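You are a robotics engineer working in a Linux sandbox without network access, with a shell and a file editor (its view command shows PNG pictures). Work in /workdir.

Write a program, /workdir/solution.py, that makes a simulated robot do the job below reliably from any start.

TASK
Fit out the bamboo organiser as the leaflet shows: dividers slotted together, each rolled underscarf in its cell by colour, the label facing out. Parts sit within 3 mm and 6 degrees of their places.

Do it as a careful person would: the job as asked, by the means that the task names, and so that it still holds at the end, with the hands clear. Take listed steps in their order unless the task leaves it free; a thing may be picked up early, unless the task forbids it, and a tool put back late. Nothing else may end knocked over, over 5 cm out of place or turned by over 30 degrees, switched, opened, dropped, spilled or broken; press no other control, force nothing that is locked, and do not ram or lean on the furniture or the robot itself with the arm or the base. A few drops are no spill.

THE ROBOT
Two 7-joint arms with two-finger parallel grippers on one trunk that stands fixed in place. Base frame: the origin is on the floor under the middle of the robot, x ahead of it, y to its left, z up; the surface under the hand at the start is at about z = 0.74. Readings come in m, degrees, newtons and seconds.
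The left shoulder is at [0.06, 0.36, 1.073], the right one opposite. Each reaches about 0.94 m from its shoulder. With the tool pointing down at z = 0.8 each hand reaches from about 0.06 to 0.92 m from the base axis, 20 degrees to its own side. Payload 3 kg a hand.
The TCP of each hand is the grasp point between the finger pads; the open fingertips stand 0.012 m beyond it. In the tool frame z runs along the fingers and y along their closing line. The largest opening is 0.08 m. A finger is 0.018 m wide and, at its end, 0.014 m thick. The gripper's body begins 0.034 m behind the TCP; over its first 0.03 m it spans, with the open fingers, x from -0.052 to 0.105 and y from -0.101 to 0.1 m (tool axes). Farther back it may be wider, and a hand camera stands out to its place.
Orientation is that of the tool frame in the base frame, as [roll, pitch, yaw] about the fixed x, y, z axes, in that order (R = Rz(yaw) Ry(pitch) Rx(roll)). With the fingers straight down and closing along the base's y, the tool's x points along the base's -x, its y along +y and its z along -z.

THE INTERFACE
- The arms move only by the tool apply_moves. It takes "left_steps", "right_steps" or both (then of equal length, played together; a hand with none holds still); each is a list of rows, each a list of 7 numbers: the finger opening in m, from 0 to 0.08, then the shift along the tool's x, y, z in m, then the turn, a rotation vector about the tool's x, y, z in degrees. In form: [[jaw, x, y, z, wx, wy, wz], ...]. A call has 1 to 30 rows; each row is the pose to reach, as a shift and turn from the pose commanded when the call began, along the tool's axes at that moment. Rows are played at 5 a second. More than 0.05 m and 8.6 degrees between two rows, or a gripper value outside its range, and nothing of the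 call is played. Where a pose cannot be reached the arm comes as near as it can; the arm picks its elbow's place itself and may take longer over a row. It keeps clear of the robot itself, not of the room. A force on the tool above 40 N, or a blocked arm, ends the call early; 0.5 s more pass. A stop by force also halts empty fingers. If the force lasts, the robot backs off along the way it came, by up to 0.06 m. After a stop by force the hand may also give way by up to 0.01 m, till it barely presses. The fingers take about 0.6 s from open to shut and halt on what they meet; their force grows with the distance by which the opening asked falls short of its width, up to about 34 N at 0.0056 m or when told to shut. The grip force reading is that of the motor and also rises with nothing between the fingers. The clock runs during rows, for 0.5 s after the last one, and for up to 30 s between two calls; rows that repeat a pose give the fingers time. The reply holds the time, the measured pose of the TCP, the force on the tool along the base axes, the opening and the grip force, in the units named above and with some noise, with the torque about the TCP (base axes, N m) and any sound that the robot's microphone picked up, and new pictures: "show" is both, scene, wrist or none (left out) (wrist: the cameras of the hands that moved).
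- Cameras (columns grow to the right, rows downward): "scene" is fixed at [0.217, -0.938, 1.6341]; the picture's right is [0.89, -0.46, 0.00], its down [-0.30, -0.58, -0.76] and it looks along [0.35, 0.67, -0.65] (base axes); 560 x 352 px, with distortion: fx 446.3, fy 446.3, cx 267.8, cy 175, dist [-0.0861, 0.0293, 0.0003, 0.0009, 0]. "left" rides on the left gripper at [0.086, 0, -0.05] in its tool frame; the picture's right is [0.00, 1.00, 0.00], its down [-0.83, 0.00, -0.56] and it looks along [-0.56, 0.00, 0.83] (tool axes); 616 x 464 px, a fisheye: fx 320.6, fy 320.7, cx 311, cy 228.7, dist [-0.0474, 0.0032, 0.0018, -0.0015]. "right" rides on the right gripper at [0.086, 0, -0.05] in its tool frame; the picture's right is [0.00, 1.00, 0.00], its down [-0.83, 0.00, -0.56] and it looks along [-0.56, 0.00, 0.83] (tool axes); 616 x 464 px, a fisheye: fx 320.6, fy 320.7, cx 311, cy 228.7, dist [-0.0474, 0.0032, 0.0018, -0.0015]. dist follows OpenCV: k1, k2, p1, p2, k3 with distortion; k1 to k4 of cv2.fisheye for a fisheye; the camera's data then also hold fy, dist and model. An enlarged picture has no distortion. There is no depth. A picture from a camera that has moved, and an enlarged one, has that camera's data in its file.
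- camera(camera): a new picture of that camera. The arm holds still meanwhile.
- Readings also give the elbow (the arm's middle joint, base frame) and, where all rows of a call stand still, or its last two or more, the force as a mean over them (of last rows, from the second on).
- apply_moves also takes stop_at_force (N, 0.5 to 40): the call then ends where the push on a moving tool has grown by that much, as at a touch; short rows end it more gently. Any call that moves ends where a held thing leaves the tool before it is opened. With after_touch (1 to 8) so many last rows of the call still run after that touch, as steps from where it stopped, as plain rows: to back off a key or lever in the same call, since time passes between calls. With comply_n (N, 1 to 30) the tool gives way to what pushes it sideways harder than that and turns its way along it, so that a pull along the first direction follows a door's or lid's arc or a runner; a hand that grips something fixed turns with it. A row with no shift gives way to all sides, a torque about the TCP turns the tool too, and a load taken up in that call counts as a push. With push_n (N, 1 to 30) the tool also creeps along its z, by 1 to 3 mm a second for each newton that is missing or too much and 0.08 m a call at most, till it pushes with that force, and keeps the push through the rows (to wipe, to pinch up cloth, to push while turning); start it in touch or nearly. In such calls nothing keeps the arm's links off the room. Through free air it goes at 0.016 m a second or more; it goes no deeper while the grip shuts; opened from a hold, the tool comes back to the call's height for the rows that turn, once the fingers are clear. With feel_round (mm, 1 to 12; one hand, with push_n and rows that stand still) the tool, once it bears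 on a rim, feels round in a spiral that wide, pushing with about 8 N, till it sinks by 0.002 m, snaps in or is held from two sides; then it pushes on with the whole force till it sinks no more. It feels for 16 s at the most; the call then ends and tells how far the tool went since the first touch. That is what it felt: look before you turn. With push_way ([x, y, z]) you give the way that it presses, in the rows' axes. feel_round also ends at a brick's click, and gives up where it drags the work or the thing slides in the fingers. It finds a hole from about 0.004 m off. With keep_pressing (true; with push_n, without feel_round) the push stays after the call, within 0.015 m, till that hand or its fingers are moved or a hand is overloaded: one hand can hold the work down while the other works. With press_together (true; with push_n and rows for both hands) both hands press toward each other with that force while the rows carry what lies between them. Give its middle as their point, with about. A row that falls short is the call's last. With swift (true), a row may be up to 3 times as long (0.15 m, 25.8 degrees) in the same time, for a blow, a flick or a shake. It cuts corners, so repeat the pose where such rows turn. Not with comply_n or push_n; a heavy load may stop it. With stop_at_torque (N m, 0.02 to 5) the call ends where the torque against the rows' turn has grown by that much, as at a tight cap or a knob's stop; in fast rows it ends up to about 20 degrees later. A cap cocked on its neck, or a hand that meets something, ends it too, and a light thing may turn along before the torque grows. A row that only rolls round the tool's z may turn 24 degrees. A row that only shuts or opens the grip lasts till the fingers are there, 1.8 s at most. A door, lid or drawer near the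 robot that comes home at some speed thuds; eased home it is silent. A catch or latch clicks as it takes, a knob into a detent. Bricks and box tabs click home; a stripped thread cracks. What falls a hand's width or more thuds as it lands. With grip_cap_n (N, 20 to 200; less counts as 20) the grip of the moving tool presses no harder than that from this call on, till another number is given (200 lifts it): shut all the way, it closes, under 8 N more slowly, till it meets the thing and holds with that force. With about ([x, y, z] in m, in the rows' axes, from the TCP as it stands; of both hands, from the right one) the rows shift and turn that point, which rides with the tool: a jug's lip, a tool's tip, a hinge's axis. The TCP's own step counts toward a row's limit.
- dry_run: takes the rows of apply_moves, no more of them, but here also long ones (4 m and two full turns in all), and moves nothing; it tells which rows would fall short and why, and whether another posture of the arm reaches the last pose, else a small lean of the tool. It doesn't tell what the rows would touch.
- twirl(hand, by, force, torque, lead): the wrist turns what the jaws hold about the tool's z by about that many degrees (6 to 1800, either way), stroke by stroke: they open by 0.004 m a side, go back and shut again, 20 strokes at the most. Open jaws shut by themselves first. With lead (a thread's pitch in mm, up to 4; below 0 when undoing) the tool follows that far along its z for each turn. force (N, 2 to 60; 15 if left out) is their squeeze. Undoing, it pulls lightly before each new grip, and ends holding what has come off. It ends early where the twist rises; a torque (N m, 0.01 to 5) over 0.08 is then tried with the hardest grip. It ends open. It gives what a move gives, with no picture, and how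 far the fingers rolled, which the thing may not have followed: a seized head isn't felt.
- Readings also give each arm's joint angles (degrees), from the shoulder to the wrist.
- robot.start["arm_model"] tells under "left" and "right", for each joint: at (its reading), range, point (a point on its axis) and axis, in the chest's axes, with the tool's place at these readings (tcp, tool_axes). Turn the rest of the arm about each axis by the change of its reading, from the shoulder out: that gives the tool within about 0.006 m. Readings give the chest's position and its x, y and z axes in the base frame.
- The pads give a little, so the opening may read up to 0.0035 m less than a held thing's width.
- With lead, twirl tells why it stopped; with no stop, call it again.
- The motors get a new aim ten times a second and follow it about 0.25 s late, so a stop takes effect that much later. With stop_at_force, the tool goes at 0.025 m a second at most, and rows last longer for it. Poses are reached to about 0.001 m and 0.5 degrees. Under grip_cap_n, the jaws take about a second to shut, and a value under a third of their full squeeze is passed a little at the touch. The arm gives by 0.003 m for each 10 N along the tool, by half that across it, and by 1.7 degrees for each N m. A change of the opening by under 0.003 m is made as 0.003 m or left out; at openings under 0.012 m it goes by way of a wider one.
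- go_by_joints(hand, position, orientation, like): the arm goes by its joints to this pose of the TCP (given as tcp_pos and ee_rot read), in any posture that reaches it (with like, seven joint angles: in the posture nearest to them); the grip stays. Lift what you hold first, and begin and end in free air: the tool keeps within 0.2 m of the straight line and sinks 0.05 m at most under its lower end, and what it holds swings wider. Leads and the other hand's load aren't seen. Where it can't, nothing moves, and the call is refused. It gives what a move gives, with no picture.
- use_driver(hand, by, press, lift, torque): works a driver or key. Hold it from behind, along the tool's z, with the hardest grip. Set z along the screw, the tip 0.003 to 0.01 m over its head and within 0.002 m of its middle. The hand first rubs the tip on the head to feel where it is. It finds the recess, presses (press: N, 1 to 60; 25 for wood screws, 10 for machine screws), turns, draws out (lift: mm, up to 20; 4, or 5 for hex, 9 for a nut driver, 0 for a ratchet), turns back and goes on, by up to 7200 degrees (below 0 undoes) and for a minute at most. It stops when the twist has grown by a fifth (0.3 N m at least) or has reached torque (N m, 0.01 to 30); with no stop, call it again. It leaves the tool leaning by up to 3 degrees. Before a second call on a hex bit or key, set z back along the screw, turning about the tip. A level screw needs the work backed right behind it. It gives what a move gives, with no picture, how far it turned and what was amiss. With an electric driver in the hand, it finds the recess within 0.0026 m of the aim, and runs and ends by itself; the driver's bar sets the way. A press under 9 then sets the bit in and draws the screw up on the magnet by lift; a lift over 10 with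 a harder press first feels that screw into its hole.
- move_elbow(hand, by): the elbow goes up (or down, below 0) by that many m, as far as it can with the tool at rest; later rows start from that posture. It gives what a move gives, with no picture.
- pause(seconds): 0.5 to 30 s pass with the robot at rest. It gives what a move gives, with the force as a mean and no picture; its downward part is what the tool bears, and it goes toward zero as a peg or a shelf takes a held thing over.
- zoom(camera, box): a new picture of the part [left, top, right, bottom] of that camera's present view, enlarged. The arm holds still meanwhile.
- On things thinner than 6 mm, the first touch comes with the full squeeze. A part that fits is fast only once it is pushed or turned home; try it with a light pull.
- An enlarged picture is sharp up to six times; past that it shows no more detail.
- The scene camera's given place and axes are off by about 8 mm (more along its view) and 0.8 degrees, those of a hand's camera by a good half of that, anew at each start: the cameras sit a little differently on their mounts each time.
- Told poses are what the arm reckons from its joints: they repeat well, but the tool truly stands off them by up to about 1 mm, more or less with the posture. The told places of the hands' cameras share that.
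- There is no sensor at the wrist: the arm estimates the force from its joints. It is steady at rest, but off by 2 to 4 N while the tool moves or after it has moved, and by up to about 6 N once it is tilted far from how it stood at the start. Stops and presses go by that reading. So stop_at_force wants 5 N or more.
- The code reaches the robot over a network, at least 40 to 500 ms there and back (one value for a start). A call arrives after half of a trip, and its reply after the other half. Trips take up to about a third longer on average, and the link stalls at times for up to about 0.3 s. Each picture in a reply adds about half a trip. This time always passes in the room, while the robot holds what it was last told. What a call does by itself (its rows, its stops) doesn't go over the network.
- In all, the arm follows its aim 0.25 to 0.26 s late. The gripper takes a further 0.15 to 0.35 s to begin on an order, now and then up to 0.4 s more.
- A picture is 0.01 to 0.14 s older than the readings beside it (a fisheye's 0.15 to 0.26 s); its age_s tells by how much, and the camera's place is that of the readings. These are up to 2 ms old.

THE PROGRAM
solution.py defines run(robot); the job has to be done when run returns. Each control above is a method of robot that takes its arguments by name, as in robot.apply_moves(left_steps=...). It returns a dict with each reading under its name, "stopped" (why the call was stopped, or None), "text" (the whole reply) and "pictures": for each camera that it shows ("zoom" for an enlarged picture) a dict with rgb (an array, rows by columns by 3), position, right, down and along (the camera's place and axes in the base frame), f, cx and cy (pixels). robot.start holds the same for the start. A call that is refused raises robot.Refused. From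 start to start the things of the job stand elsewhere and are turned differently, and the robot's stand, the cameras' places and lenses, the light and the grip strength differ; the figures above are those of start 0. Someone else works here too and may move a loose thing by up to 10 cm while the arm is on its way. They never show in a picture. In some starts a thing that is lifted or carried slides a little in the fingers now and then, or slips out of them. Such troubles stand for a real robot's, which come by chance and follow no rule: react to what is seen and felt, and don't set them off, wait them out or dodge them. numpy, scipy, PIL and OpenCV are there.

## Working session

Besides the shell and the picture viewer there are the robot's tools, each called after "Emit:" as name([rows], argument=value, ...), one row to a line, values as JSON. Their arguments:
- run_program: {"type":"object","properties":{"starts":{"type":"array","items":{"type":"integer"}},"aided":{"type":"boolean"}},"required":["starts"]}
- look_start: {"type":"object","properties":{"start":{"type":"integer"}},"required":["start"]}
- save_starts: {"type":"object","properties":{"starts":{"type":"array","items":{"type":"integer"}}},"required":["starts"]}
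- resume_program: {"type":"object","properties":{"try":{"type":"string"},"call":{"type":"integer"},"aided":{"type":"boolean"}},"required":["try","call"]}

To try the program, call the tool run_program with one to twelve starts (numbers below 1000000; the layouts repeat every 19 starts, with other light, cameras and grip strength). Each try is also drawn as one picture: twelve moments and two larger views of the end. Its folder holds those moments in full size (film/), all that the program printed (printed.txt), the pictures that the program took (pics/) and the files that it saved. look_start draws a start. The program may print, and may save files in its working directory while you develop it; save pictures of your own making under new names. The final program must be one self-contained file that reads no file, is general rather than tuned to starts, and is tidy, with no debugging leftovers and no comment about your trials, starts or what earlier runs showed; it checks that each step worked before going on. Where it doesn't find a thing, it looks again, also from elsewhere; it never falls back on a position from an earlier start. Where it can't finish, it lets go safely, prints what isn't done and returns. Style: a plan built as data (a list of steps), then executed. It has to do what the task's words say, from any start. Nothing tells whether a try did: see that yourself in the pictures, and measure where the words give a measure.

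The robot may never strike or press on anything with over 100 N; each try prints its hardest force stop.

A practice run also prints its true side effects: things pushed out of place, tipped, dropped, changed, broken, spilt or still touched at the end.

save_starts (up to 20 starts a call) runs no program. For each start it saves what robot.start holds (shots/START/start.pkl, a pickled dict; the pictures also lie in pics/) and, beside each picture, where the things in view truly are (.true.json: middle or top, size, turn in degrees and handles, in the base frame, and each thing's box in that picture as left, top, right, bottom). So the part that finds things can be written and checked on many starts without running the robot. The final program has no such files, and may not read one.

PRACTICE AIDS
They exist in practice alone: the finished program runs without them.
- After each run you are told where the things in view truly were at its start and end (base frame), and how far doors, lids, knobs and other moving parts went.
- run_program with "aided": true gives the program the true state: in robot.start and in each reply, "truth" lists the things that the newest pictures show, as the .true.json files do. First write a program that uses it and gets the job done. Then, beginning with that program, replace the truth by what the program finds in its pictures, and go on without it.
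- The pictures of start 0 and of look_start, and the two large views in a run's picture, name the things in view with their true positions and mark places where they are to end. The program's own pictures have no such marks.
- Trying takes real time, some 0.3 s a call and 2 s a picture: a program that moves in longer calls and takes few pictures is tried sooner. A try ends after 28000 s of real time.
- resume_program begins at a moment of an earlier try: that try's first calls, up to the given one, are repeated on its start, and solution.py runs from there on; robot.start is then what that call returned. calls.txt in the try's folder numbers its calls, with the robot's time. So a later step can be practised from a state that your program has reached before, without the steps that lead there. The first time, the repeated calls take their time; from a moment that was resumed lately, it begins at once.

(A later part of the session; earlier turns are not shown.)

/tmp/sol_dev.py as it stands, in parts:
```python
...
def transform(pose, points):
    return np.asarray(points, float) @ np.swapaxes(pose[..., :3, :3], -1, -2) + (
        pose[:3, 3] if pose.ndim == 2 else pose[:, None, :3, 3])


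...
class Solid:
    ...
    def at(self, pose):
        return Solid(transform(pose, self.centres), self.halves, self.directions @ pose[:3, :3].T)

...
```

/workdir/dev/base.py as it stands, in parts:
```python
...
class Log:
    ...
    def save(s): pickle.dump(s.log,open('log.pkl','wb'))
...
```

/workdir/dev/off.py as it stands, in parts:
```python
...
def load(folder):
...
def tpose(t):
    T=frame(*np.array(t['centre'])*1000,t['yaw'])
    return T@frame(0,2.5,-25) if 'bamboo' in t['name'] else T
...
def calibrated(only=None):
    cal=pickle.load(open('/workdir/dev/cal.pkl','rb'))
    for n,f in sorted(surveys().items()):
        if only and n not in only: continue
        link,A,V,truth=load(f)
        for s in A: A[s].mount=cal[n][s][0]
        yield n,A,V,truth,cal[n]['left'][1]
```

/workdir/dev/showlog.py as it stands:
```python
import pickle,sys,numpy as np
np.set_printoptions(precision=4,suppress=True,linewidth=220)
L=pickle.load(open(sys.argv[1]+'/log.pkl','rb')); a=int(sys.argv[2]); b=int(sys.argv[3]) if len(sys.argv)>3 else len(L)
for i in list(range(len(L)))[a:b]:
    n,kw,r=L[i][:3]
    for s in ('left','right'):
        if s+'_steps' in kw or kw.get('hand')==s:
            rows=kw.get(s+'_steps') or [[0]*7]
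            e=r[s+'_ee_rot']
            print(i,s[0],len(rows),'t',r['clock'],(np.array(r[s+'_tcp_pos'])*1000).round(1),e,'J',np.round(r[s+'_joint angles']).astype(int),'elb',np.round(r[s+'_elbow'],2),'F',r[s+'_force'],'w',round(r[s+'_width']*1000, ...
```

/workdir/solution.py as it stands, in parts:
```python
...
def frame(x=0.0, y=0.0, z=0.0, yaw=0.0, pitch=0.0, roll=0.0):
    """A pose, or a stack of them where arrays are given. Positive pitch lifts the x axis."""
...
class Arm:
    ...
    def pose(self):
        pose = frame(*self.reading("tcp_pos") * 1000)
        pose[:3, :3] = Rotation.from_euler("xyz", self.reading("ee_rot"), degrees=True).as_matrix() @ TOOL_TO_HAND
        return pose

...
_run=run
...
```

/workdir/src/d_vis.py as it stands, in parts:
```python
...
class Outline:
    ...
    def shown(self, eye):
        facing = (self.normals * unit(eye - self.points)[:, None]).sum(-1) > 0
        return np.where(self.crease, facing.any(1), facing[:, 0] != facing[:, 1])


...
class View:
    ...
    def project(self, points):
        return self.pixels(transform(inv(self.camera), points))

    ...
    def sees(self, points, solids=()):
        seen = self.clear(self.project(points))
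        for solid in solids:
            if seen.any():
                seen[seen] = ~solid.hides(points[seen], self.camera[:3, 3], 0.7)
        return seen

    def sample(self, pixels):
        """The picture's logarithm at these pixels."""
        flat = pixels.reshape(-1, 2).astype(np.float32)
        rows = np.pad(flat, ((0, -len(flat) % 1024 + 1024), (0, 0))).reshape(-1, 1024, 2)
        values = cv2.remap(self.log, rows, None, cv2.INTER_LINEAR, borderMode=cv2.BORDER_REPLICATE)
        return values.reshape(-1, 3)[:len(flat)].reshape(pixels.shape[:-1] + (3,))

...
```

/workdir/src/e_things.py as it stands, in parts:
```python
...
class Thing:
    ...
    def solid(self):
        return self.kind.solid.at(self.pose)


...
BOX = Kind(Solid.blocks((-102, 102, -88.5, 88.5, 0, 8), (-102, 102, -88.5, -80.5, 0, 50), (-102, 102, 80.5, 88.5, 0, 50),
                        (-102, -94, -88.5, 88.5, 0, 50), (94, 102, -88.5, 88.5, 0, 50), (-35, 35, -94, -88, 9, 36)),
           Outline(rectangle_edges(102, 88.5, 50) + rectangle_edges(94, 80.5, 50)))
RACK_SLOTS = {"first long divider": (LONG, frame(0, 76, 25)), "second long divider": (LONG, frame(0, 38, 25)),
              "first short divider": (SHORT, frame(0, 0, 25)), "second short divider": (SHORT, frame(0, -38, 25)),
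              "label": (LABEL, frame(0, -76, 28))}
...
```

```bash
cd /workdir && wc -l src/* && python dev/showlog.py runs/012_start0 1 24 | cut -c1-200; python dev/showlog.py runs/012_start3 1 | cut -c1-200; python - <<'E'
import pickle
L=pickle.load(open('/workdir/runs/012_start3/log.pkl','rb')); print(L[0][2]['left_joint angles'],L[0][2]['left_elbow'],L[0][2]['arm_model']['left']['range'])
E
```

```text
   21 src/a_head.py
   99 src/b_geom.py
  174 src/c_arm.py
  284 src/d_vis.py
   93 src/e_things.py
  168 src/f_table.py
   80 src/g_move.py
  199 src/h_job.py
 1118 total
1 l 4 t 1.4 [ 379.6  334.4 1049.7] [-179.8, 0.1, 180.0] J [  6 -41  -1 159   0  62   5] elb [-0.08  0.37  1.36] F [-0.9, 0.9, -0.9] w 80.0    
2 r 4 t 3.0 [ 399.2 -259.8 1025.3] [179.9, 0.3, -179.9] J [ 12 -32   5 157   3  55  14] elb [-0.04 -0.37  1.38] F [-0.8, 0.3, -0.4] w 80.0    
3 r 1 t 3.9 [ 399.5 -259.7 1025.2] [-180.0, 0.1, -179.9] J [ 12 -32   5 157   3  55  14] elb [-0.04 -0.37  1.38] F [-0.4, -0.7, 0.0] w 80.0  PIC  
4 r 7 t 6.0 [ 680.4 -261.4 1024. ] [180.0, -0.1, 180.0] J [  7  16   2 104  -1  60  10] elb [ 0.23 -0.34  1.35] F [-1.2, 0.4, -0.9] w 80.0    
5 r 1 t 6.9 [ 680. -261. 1024.] [-180.0, 0.2, -179.9] J [  7  16   2 104  -1  59  10] elb [ 0.22 -0.34  1.35] F [-2.4, -1.6, -0.9] w 80.0  PIC  
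6 r 6 t 8.8 [ 660.4  -39.9 1025.9] [-180.0, -0.3, 179.8] J [21 26  8 90 -4 65 30] elb [ 0.25 -0.27  1.32] F [-0.3, -0.8, -0.8] w 80.0    
7 r 1 t 9.7 [ 660.6  -40.1 1025.8] [179.8, -0.3, 179.9] J [21 26  8 90 -4 65 30] elb [ 0.25 -0.27  1.32] F [-1.5, -0.8, -0.6] w 80.0  PIC  
8 r 7 t 12.6 [ 401.2  -38.9 1024.5] [-180.0, 0.1, 179.8] J [ 28 -11  15 138   4  53  41] elb [ 0.07 -0.33  1.4 ] F [0.4, -1.7, -0.8] w 80.0    
9 r 1 t 14.2 [ 399.6  -39.4 1024.4] [-180.0, 0.1, 179.8] J [ 28 -11  16 138   4  53  41] elb [ 0.07 -0.33  1.4 ] F [0.5, -1.8, -1.9] w 80.0  PIC  
10 r 8 t 16.6 [ 380.6 -333.9 1051.6] [179.9, 0.0, 179.9] J [ 13 -41  -8 159  -6  62  10] elb [-0.08 -0.4   1.36] F [-1.3, 1.3, 0.0] w 80.0    
11 l 7 t 19.4 [ 539.7  111.1 1026.1] [180.0, 0.0, -180.0] J [ 13   2  14 124   0  55  28] elb [0.14 0.32 1.39] F [0.6, 1.3, -0.2] w 80.0    
12 l 1 t 21.0 [ 539.9  109.3 1024.9] [180.0, 0.0, -180.0] J [ 13   2  14 124  -1  55  28] elb [0.14 0.32 1.39] F [0.4, -0.2, -0.8] w 80.0  PIC  
13 l 6 t 23.0 [ 559.7  331.3 1025.3] [-179.9, 0.0, 179.9] J [  2  -5   2 132   0  53   3] elb [0.12 0.36 1.4 ] F [-0.8, -0.2, -1.9] w 80.0    
14 l 1 t 24.0 [ 559.7  330.8 1025.2] [180.0, 0.0, -180.0] J [  2  -5   2 132   0  53   3] elb [0.12 0.36 1.4 ] F [0.3, 0.5, -1.5] w 80.0  PIC  
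15 l 28 t 31.9 [600.8  72.9 917.3] [-180.0, -16.0, -16.2] J [   4   19   23  124  -25   24 -149] elb [0.23 0.32 1.35] F [0.5, 0.0, -0.8] w 80.0    
16 l 1 t 32.8 [600.7  73.3 917.3] [179.9, -16.0, -16.0] J [   4   19   23  124  -25   24 -149] elb [0.23 0.31 1.35] F [0.0, 0.9, -1.0] w 80.0  PIC  
17 l 16 t 36.7 [655.   92.2 940. ] [-179.7, 14.1, 74.2] J [  5  27  18 104   8  50 -90] elb [0.27 0.32 1.32] F [0.0, 0.3, -1.6] w 80.0    
18 l 1 t 37.6 [655.   92.  940.3] [-179.8, 14.0, 73.9] J [  5  27  18 104   8  50 -90] elb [0.27 0.32 1.32] F [1.2, -0.2, -1.0] w 80.0  PIC  
19 l 15 t 41.4 [676.8  51.3 913.6] [179.7, -7.6, 164.3] J [30 39 -4 84  4 65  8] elb [0.29 0.24 1.27] F [1.4, 0.6, 1.1] w 80.0    
20 l 1 t 42.2 [676.8  51.4 913.5] [179.7, -7.6, 164.1] J [30 39 -4 84  4 65  8] elb [0.29 0.24 1.27] F [1.2, 0.3, 0.7] w 80.0  PIC  
21 l 13 t 45.8 [628.9  30.7 940. ] [179.8, 13.8, -120.7] J [ 53  29 -23 101  -4  53  94] elb [0.22 0.2  1.31] F [0.6, 0.5, -1.3] w 80.0    
22 l 1 t 46.6 [629.   30.5 940.2] [179.8, 13.8, -120.8] J [ 53  29 -23 101  -4  53  94] elb [0.22 0.2  1.31] F [1.1, 1.5, -1.4] w 80.0  PIC  
23 l 1 t 49.3 [628.9  30.5 940.3] [179.7, 13.9, -120.9] J [ 33  27   0 100 -17  54 102] elb [0.24 0.24 1.32] F [0.2, 0.6, -2.0] w 80.0    
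1 l 4 t 1.4 [ 416.8  275.3 1054.2] [-179.8, 0.1, -180.0] J [ 14 -31  -1 152   0  59  14] elb [-0.03  0.38  1.39] F [0.8, -1.5, 0.5] w 80.1    
2 r 5 t 3.1 [ 378.9 -335.1 1049. ] [179.9, 0.2, -179.9] J [  5 -41  -1 160   0  62   5] elb [-0.09 -0.37  1.36] F [0.6, -2.2, -0.5] w 80.1    
[19.0, -11.5, 5.9, 132.5, 1.4, 58.9, 24.1] [0.074, 0.346, 1.3989] [[-164.0, 164.0], [-99.0, 99.0], [-164.0, 164.0], [6.0, 174.0], [-164.0, 164.0], [-33.0, 179.0], [-209.0, 119.0]]
```

```bash
cd /workdir && cp solution.py /tmp/sol12.py && cat > dev/replay.py <<'E'
import sys,pickle,numpy as np,importlib.util
from PIL import Image,ImageDraw
np.set_printoptions(precision=1,suppress=True,linewidth=220)
class End(Exception): pass
class Replay:
    class Refused(Exception): pass
    def __init__(s,folder): s.L=pickle.load(open(folder+'/log.pkl','rb')); s.start=s.L[0][2]; s.i=0; s.truth=None
    def __getattr__(s,name):
        def f(**kw):
            s.i+=1
            if s.i>=len(s.L): raise End()
            n,k,r=s.L[s.i]
            if n!=name or k.keys()!=kw.keys(): print('diverged at',s.i); raise End()
            if 'refused' in r: raise s.Refused(r['refused'])
            if r.get('truth'): s.truth=r['truth']
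            return r
        return f
def module(path):
    sp=importlib.util.spec_from_file_location('m',path); m=importlib.util.module_from_spec(sp); sys.modules['m']=m; sp.loader.exec_module(m); return m
def nearest(m,rb,pose,word):
    c=[t for t in rb.truth if word in t['name']]
    if not c: return None
    t=min(c,key=lambda t:np.linalg.norm(np.array(t['centre'])*1000-pose[:3,3])); return t
E
cd dev && cat > r1.py <<'E'
from replay import *
m=module('/tmp/sol12.py'); rb=Replay('/workdir/runs/012_start0')
loc=m.locate
def locate(views,outline,pose,spread,solids=(),search=True,about=None):
    P,r=loc(views,outline,pose,spread,solids,search,about)
    name={id(k.outline):n for n,k in (('long',m.LONG),('short',m.SHORT),('label',m.LABEL),('roll',m.ROLL),('bamboo',m.BOX))}.get(id(outline))
    if rb.i>30 and len(views)==1 and name and rb.i<175:
        t=nearest(m,rb,P,name); Q=P@m.frame(0,-2.5,25) if name=='bamboo' else P
        print(rb.i,name,'%.2f'%r.support,r.count,r.shift,'err',t and Q[:3,3]-np.array(t['centre'])*1000)
    return P,r
m.locate=locate
try: m._run(rb)
except End: pass
E
python r1.py | sed 's/  */ /g'
```

```text
calibrate the right camera: the left arm has no room to go on
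calibrate the right camera: the left arm has no room to go on
31 long 0.68 81 [ 1.1 0.1 0.7 -0.2 0.1 -0.1] err [ 0.3 -0.4 0.7]
31 bamboo 0.91 310 [ 0. 0.2 0.1 -0.1 0. 0. ] err [-0.4 -0.5 -0.6]
33 long 0.81 81 [-0. 0. 0.2 0. 0.1 -0.1] err [0.4 0. 1. ]
33 bamboo 0.76 272 [-0.2 0.3 0.1 0. 0. 0. ] err [-0.6 -0.2 -0.5]
38 bamboo 0.77 271 [-0.3 -0. 0.1 -0. 0. 0. ] err [-0.9 -0.2 -0.3]
38 long 0.83 167 [-0. -0.1 2.5 0.1 0. 0. ] err [0.4 0.2 2.2]
fit the second long divider: the second long divider does not sit in its place
40 long 0.84 199 [ 0. -0.2 0. 0. 0. 0. ] err [ 0.4 -0. 2.2]
45 long 0.66 82 [-0.1 0.3 -2.2 -0.1 -2.2 -0.2] err [-0. -0.6 4.2]
45 bamboo 0.84 310 [ 0.6 -0.5 -0. -0. 0. 0. ] err [-0.3 -0.7 -0.4]
47 long 0.84 84 [-0. 0. -1.1 0.1 -0.6 -0.2] err [-0.3 0.3 2.5]
47 bamboo 0.87 272 [ 0. 0.4 -0.2 0. 0. 0. ] err [-0.3 -0.3 -0.6]
52 bamboo 0.92 280 [ 0.2 -0.3 0.2 0.1 0. 0. ] err [-0.2 -0.6 -0.4]
52 long 0.90 146 [ 0. -0.1 0.7 -0. 0.1 0. ] err [ 0.1 -0.2 0.2]
fit the first long divider: neither hand can bring the first long divider to its place
fit the first long divider: neither hand can bring the first long divider to its place
fit the second short divider: neither hand can bring the second short divider to its place
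fit the second short divider: neither hand can bring the second short divider to its place
54 short 0.85 179 [ 0.3 1. -0. -0. 0. 0. ] err [-0.1 -0.1 -0. ]
59 short 0.73 81 [ 0.3 0.1 -0.4 0.1 -0.1 -0. ] err [ 0.1 -0.1 -0.2]
59 bamboo 0.93 317 [-0.1 -0.1 -0.2 0. 0. 0. ] err [-0.3 -0.7 -0.7]
61 short 0.73 81 [ 0.1 0.1 -0.1 0.1 -0.1 0. ] err [-0.3 -0.4 -0.8]
61 bamboo 0.86 267 [ 0.1 -0.4 0.1 0. 0. 0. ] err [-0.2 -1.1 -0.6]
66 bamboo 0.89 270 [-0. 0.3 -0.1 -0. 0. 0. ] err [-0.2 -0.8 -0.7]
66 short 0.95 124 [ 0. 0. 1.7 -0.3 0.8 0. ] err [ 0.7 -0.5 1. ]
68 roll 0.69 87 [-2.4 4.9 -0.1 0. 0. 0. ] err [ 0.9 -0.4 -0.1]
70 roll 0.67 87 [ 0. -0.1 -0. -0. 0. 0. ] err [ 0.9 -0.6 -0.2]
75 roll 0.65 58 [-0.9 0.1 4.3 -0. -0.3 0. ] err [-1.1 0.4 4.2]
75 bamboo 0.94 153 [ 0.1 0.1 0.1 -0. 0. 0. ] err [-0.1 -0.7 -0.6]
79 roll 0.66 58 [-0.3 0. 0.1 -0. 0.2 0. ] err [-1.5 1. 3.9]
79 bamboo 0.95 150 [ 0.2 0. -0.1 -0. 0. 0. ] err [ 0.1 -0.7 -0.7]
83 roll 0.66 59 [-0.3 0. -0.1 -0. 0.3 0. ] err [-1.2 1.2 3.8]
83 bamboo 0.95 148 [-0.2 -0. -0.1 0. 0. 0. ] err [-0.1 -0.8 -0.7]
87 roll 0.68 59 [-0.4 0. 0.1 -0. 0.6 0. ] err [-1.6 0.3 3.7]
87 bamboo 0.94 149 [-0.1 -0. 0. 0. 0. 0. ] err [-0.2 -0.8 -0.7]
91 roll 0.62 59 [-0.5 -0. -0.1 -0. 0.6 0. ] err [-2.4 0.3 3.5]
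91 bamboo 0.96 149 [ 0.1 -0. 0. 0. 0. 0. ] err [-0.1 -0.8 -0.7]
95 roll 0.68 58 [-0.6 0.1 0.3 -0. 0.5 0. ] err [-2.2 1.6 3.7]
95 bamboo 0.94 149 [ 0.1 -0. 0. -0. 0. 0. ] err [-0. -0.9 -0.6]
99 roll 0.64 58 [-0.3 0. 0.2 -0. -0.1 0. ] err [-2.4 1.1 4. ]
99 bamboo 0.96 148 [-0.1 -0. 0. 0. 0. 0. ] err [-0.1 -0.9 -0.6]
fit the green roll: the green roll does not go in
fit the green roll: the green roll is not where it was
105 roll 0.80 87 [-2.1 3.2 0. 0. 0. 0. ] err [ 0.2 -0. 0. ]
107 roll 0.73 87 [ 0.2 -0. 0.1 0. 0. 0. ] err [ 0.3 -0. 0.1]
112 roll 0.58 60 [-1.2 0.2 3.7 -0. 0.5 0.1] err [-0.8 1.2 3.7]
112 bamboo 0.89 193 [ 0.1 0.1 -0.1 0. 0. 0. ] err [-0.1 -0.8 -0.7]
116 roll 0.61 59 [-0.9 0. 0.1 0. 1.2 -0. ] err [-0.7 1.7 3.6]
116 bamboo 0.86 189 [-0.1 0.1 0.1 0. 0. 0. ] err [-0.2 -0.7 -0.6]
120 roll 0.64 57 [-0.3 -0. -0.3 0. 0.6 -0. ] err [-1. 2.1 3.6]
120 bamboo 0.87 194 [ 0.3 -0.3 0.1 0. 0. 0. ] err [ 0.1 -1. -0.5]
124 roll 0.63 57 [-0.3 0. -0.1 0. 0.5 -0. ] err [-0.5 2.1 3.2]
124 bamboo 0.87 196 [ 0.2 0.2 0. -0. 0. 0. ] err [ 0.3 -0.9 -0.5]
128 roll 0.61 57 [ 0. -0. 0.2 0. -0.3 -0. ] err [-0.5 1.9 3.4]
128 bamboo 0.89 198 [-0.3 -0.2 -0. -0. 0. 0. ] err [-0. -1. -0.5]
132 roll 0.64 57 [-0.5 0. -0.1 0. 0.8 -0. ] err [-0.7 1.9 2.9]
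132 bamboo 0.88 194 [-0. -0.3 -0.1 0. 0. 0. ] err [-0. -0.3 -0.6]
136 roll 0.58 58 [-0.3 -0. -0. 0. 0.5 -0. ] err [-0.9 1.8 3.6]
136 bamboo 0.87 198 [-0. 0.1 0.1 0. 0. 0. ] err [-0.1 -0.2 -0.4]
fit the blue roll: the blue roll does not go in
fit the blue roll: the blue roll is not where it was
142 roll 0.63 86 [-4.1 5.8 -0. 0.1 0. 0. ] err [-1.1 0.3 -0. ]
144 roll 0.62 87 [ 0.4 0.1 0. -0. 0. 0. ] err [-0.8 0.4 0. ]
149 roll 0.71 57 [-0.4 0.2 3.7 -0. -1.5 0.1] err [-0.7 1.1 3.5]
149 bamboo 0.93 246 [-0.2 0.3 -0.2 0.1 0. 0. ] err [-0.3 0.1 -0.6]
153 roll 0.61 58 [ 1.3 0.1 -1.5 -0. -0.4 0. ] err [0.4 0.5 2.6]
153 bamboo 0.94 247 [-0. -0.2 0.2 0. 0. 0. ] err [-0.3 -0.1 -0.4]
158 bamboo 0.83 293 [ 0.1 -0.2 0.1 -0. 0. 0. ] err [-0.2 -0.3 -0.3]
158 roll 0.60 70 [-1. 0.5 0. 0. 0. 0. ] err [-0.4 0.4 -0.3]
160 roll 0.66 80 [-1.6 6.2 0. -0. 0. 0. ] err [ 0.8 -1.3 0. ]
162 roll 0.72 77 [-0.5 -0.3 0. -0. 0. 0. ] err [ 0.3 -1.6 0. ]
167 roll 0.68 59 [-1.4 0.1 2. 0. -0.1 0. ] err [0.9 0.3 2.3]
167 bamboo 0.85 186 [-0.1 0.2 -0.1 -0.1 0. 0. ] err [-0.3 -0.1 -0.4]
171 roll 0.74 59 [-0.3 0.1 0.2 0. 0.2 0. ] err [ 1.7 -0.2 2.7]
171 bamboo 0.81 187 [-0. -0.1 -0. 0. 0. 0. ] err [-0.3 -0.2 -0.4]
fit the pink roll: the pink roll does not go in
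fit the pink roll: the pink roll is not where it was
fit the red roll: neither hand can bring the red roll to its place
fit the red roll: neither hand can bring the red roll to its place
fit the tan roll: neither hand can bring the tan roll to its place
fit the tan roll: neither hand can bring the tan roll to its place
fit the brown roll: the brown roll does not go in
fit the brown roll: the brown roll is not where it was
fit the label: the label does not go in
fit the label: the fingers did not close on the label
```

```bash
cd /workdir/dev && cat > r2.py <<'E'
from replay import *
m=module('/tmp/sol12.py'); rb=Replay('/workdir/runs/012_start0')
loc=m.locate; ims=[]
def draw(v,items,scale=1,gain=1.0):
    rgb=np.exp(v.log)-8
    im=Image.fromarray((rgb*float(gain)).clip(0,255).astype(np.uint8)).resize((int(616*scale),int(464*scale)),Image.LANCZOS); d=ImageDraw.Draw(im)
    for k,(o,T) in enumerate(items):
        c=o.shown((m.inv(T)@v.camera)[:3,3]); P=m.transform(T,o.points[c]); P=P[v.sees(P)]
        for u in (v.project(P)+.5)*scale: d.rectangle((u[0]-.5,u[1]-.5,u[0]+.5,u[1]+.5),fill=[(0,255,0),(255,0,255),(0,255,255)][k%3])
    return im
def locate(views,outline,pose,spread,solids=(),search=True,about=None):
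    P,r=loc(views,outline,pose,spread,solids,search,about)
    if rb.i in (33,38,112,61) and outline is not m.BOX.outline:
        ims.append(draw(views[0],[(outline,P)],3,1.4).crop((620,0,1220,1300)))
    if rb.i>112: raise End
    return P,r
m.locate=locate
try: m._run(rb)
except End: pass
M=Image.new('RGB',(600*len(ims),1300))
for k,i in enumerate(ims): M.paste(i,(600*k,0))
M.save('/tmp/m.png')
E
python r2.py >/dev/null
```

```text
(no output)
```

View /tmp/m.png

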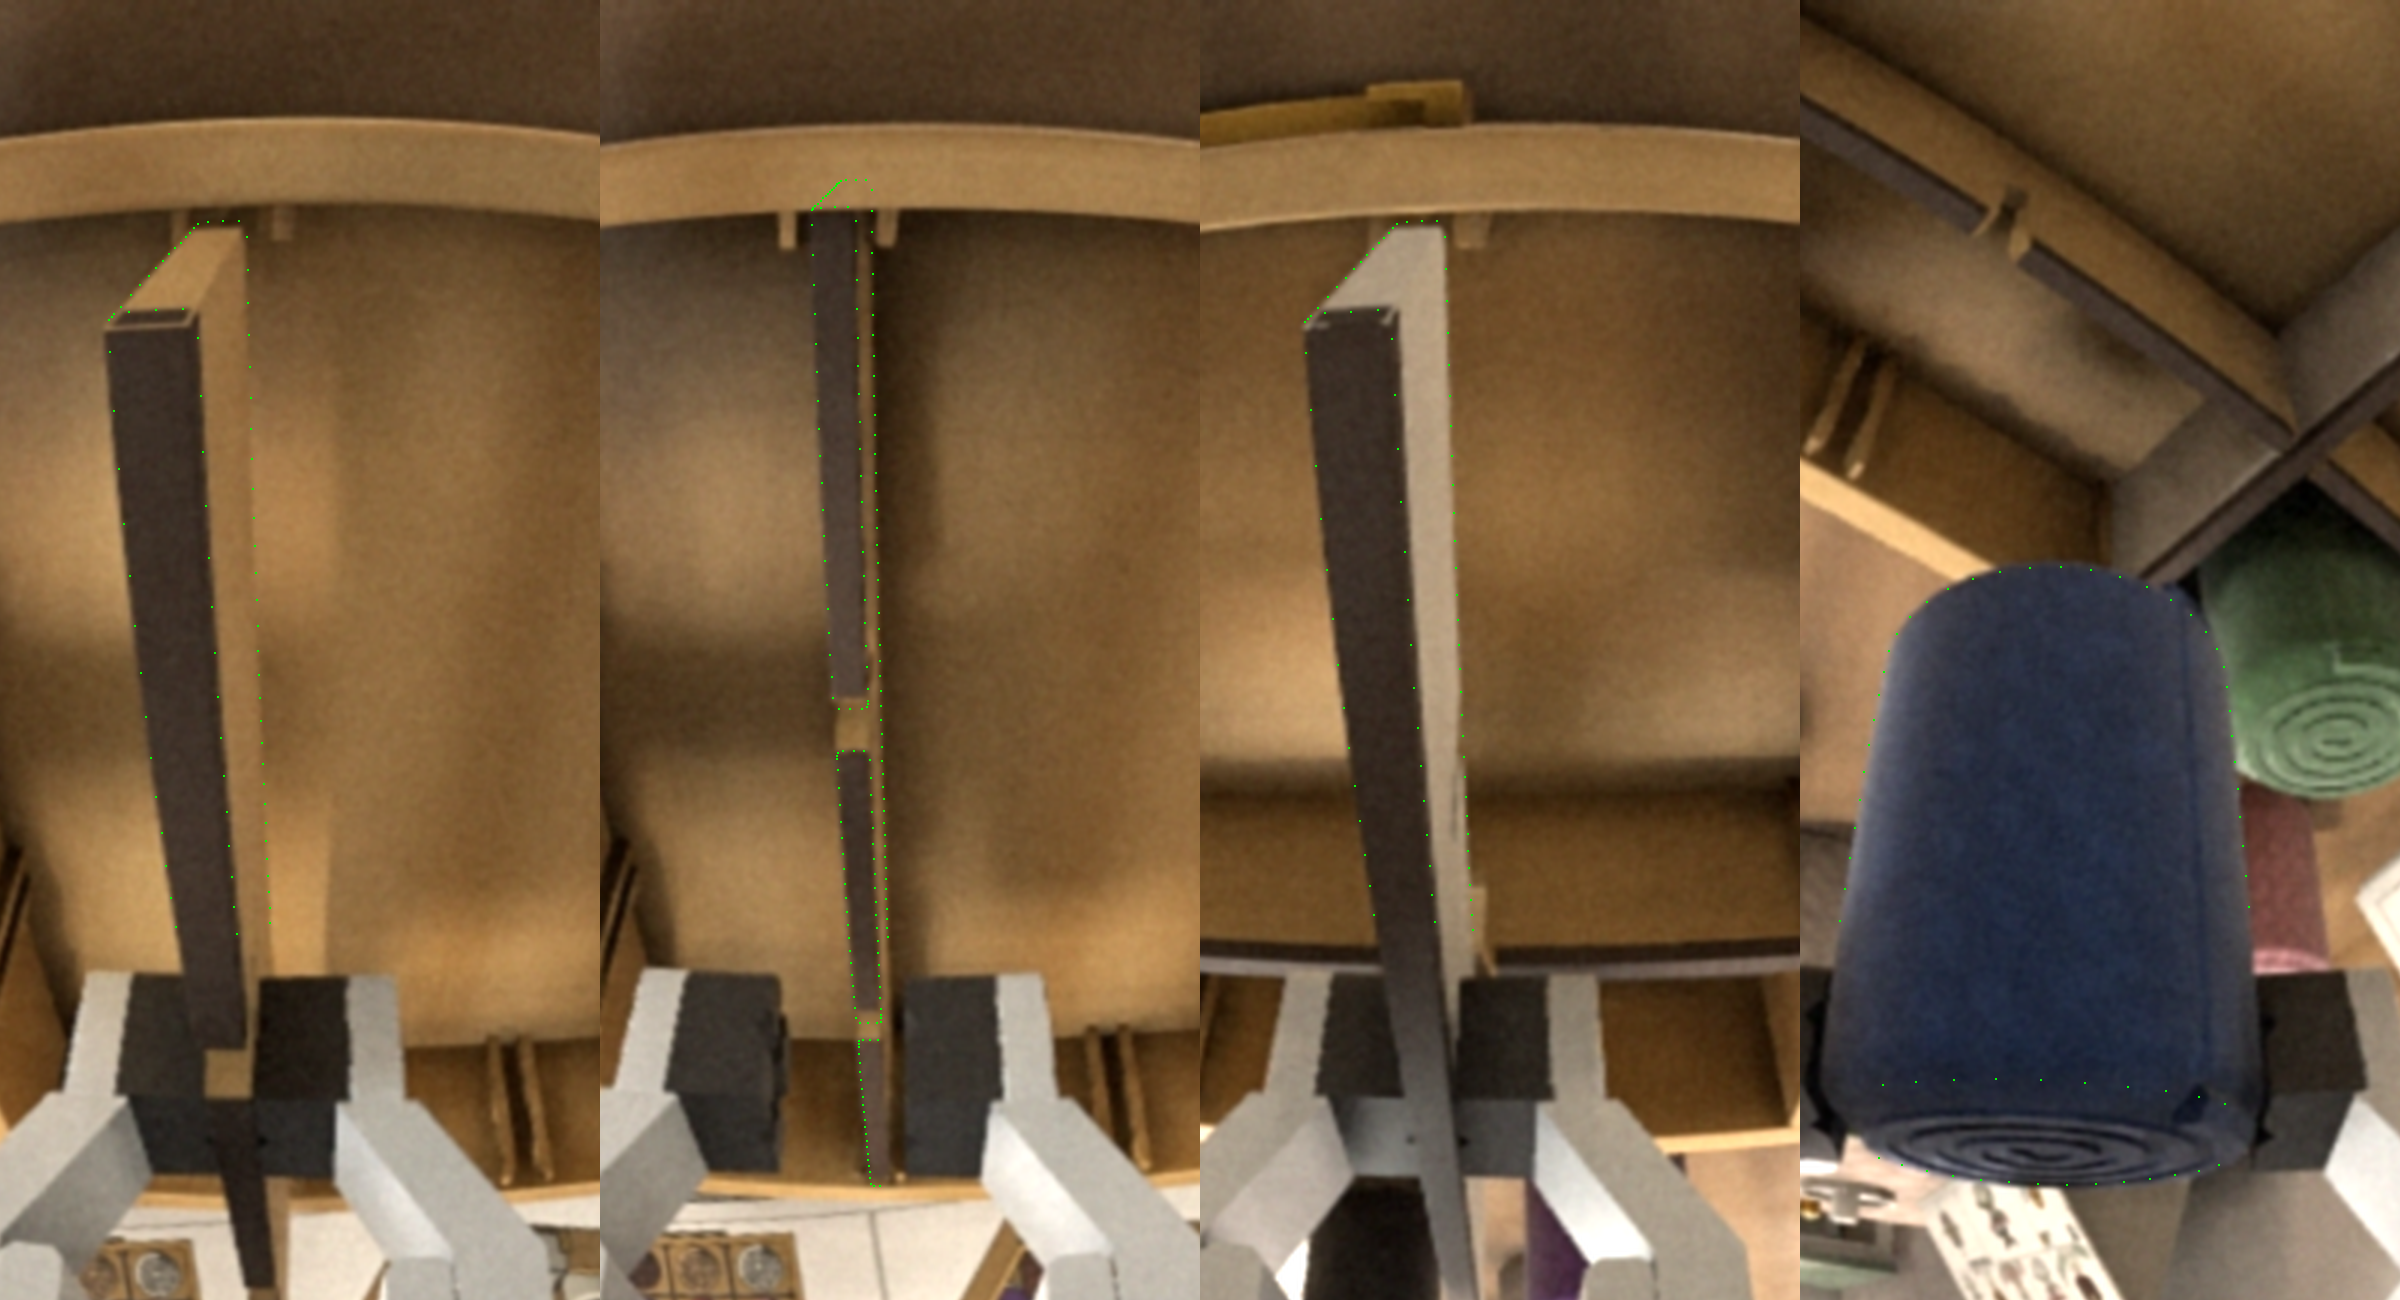

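```bash
cd /workdir/dev && cat > t17.py <<'E'
from off import *
# rectified top and side views of dividers in the rack, averaged over starts
acc={}
for n,A,V,truth,B in calibrated():
    lab=tpose([t for t in truth if 'label' in t['name']][0]); K=lab@inv(RACK_SLOTS['label'][1])
    sol={k:v[0].solid.at(K@v[1]) for k,v in RACK_SLOTS.items()}
    for name in ('second long divider','first short divider'):
        kind,S=RACK_SLOTS[name]
        P,r=locate(V['left'][7:],kind.outline,K@S,(2,1,0,.7,0,0),[s for k,s in sol.items() if k!=name])
        u=V['left'][-1]
        g=np.stack(np.meshgrid(np.arange(-100,100,.125),np.arange(-6,6,.125),[20]),-1)[:,:,0]
        acc.setdefault(name,[]).append(np.exp(u.sample(u.project(transform(P,g)))))
ims=[]
for k,v in acc.items():
    a=np.mean(v,0); ims.append(a)
    prof=a[40:56].mean((0,2)); d=np.gradient(gaussian_filter1d(prof,2)); xs=np.arange(-100,100,.125)
    print(k,[(xs[i],round(d[i],2)) for i in range(1,len(d)-1) if abs(d[i])>0.25 and abs(d[i])>=abs(d[i-1]) and abs(d[i])>abs(d[i+1])])
    prof=a[:,300:450].mean((1,2)); d=np.gradient(prof); ys=np.arange(-6,6,.125)
    print([(ys[i],round(d[i],2)) for i in range(1,len(d)-1) if abs(d[i])>0.5 and abs(d[i])>=abs(d[i-1]) and abs(d[i])>abs(d[i+1])])
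Image.fromarray((np.vstack(ims)*2.2).clip(0,255).astype(np.uint8)).save('/tmp/m.png')
E
python t17.py | sed 's/np.float[0-9]*//g'; ls ../runs/004_start0/pics | grep zoom | grep png | head -30;  ls ../runs/005_start0/pics | grep zoom | grep png
```

```text
second long divider [((-93.375), (-0.87)), ((-36.875), (0.81)), ((-35.25), (-1.39)), ((-31.25), (1.22)), ((-28.125), (-1.6)), ((27.75), (-0.27)), ((30.375), (0.74)), ((36.125), (-0.99)), ((92.75), (1.11))]
[((-4.5), (0.84)), ((-2.625), (-2.65)), ((2.25), (-1.43))]
first short divider [((-79.25), (-2.08)), ((79.5), (1.18))]
[((2.25), (-1.55))]
019_zoom.png
023_zoom.png
024_zoom.png
027_zoom.png
032_zoom.png
033_zoom.png
037_zoom.png
040_zoom.png
041_zoom.png
042_zoom.png
054_zoom.png
055_zoom.png
056_zoom.png
057_zoom.png
060_zoom.png
066_zoom.png
067_zoom.png
068_zoom.png
071_zoom.png
072_zoom.png
005_zoom.png
008_zoom.png
009_zoom.png
017_zoom.png
032_zoom.png
046_zoom.png
061_zoom.png
078_zoom.png
084_zoom.png
```

View /tmp/m.png

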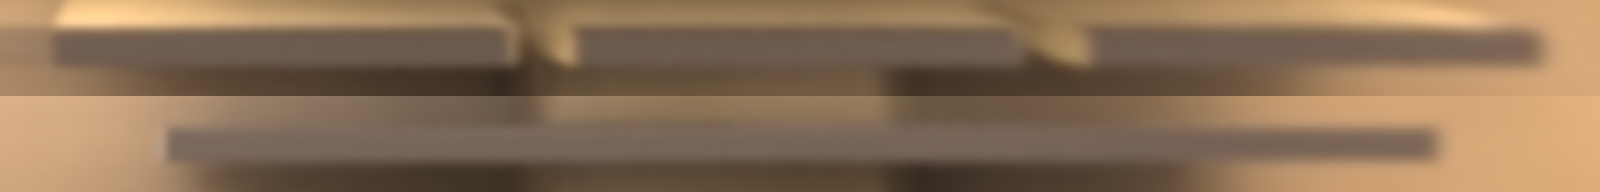

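```bash
cd /workdir && python - <<'E'
from PIL import Image
fs=['runs/004_start0/pics/%03d_zoom.png'%i for i in (54,55,56,57,60,66)]+['runs/005_start0/pics/%03d_zoom.png'%i for i in (17,78,84)]
M=Image.new('RGB',(1680,1260))
for k,f in enumerate(fs):
    im=Image.open(f).convert('RGB'); im.thumbnail((560,420)); M.paste(im.point(lambda v:min(255,int(v*1.3))),(k%3*560,k//3*420))
M.save('/tmp/m.png'); print(Image.open(fs[0]).size)
E
```

```text
(616, 616)
```

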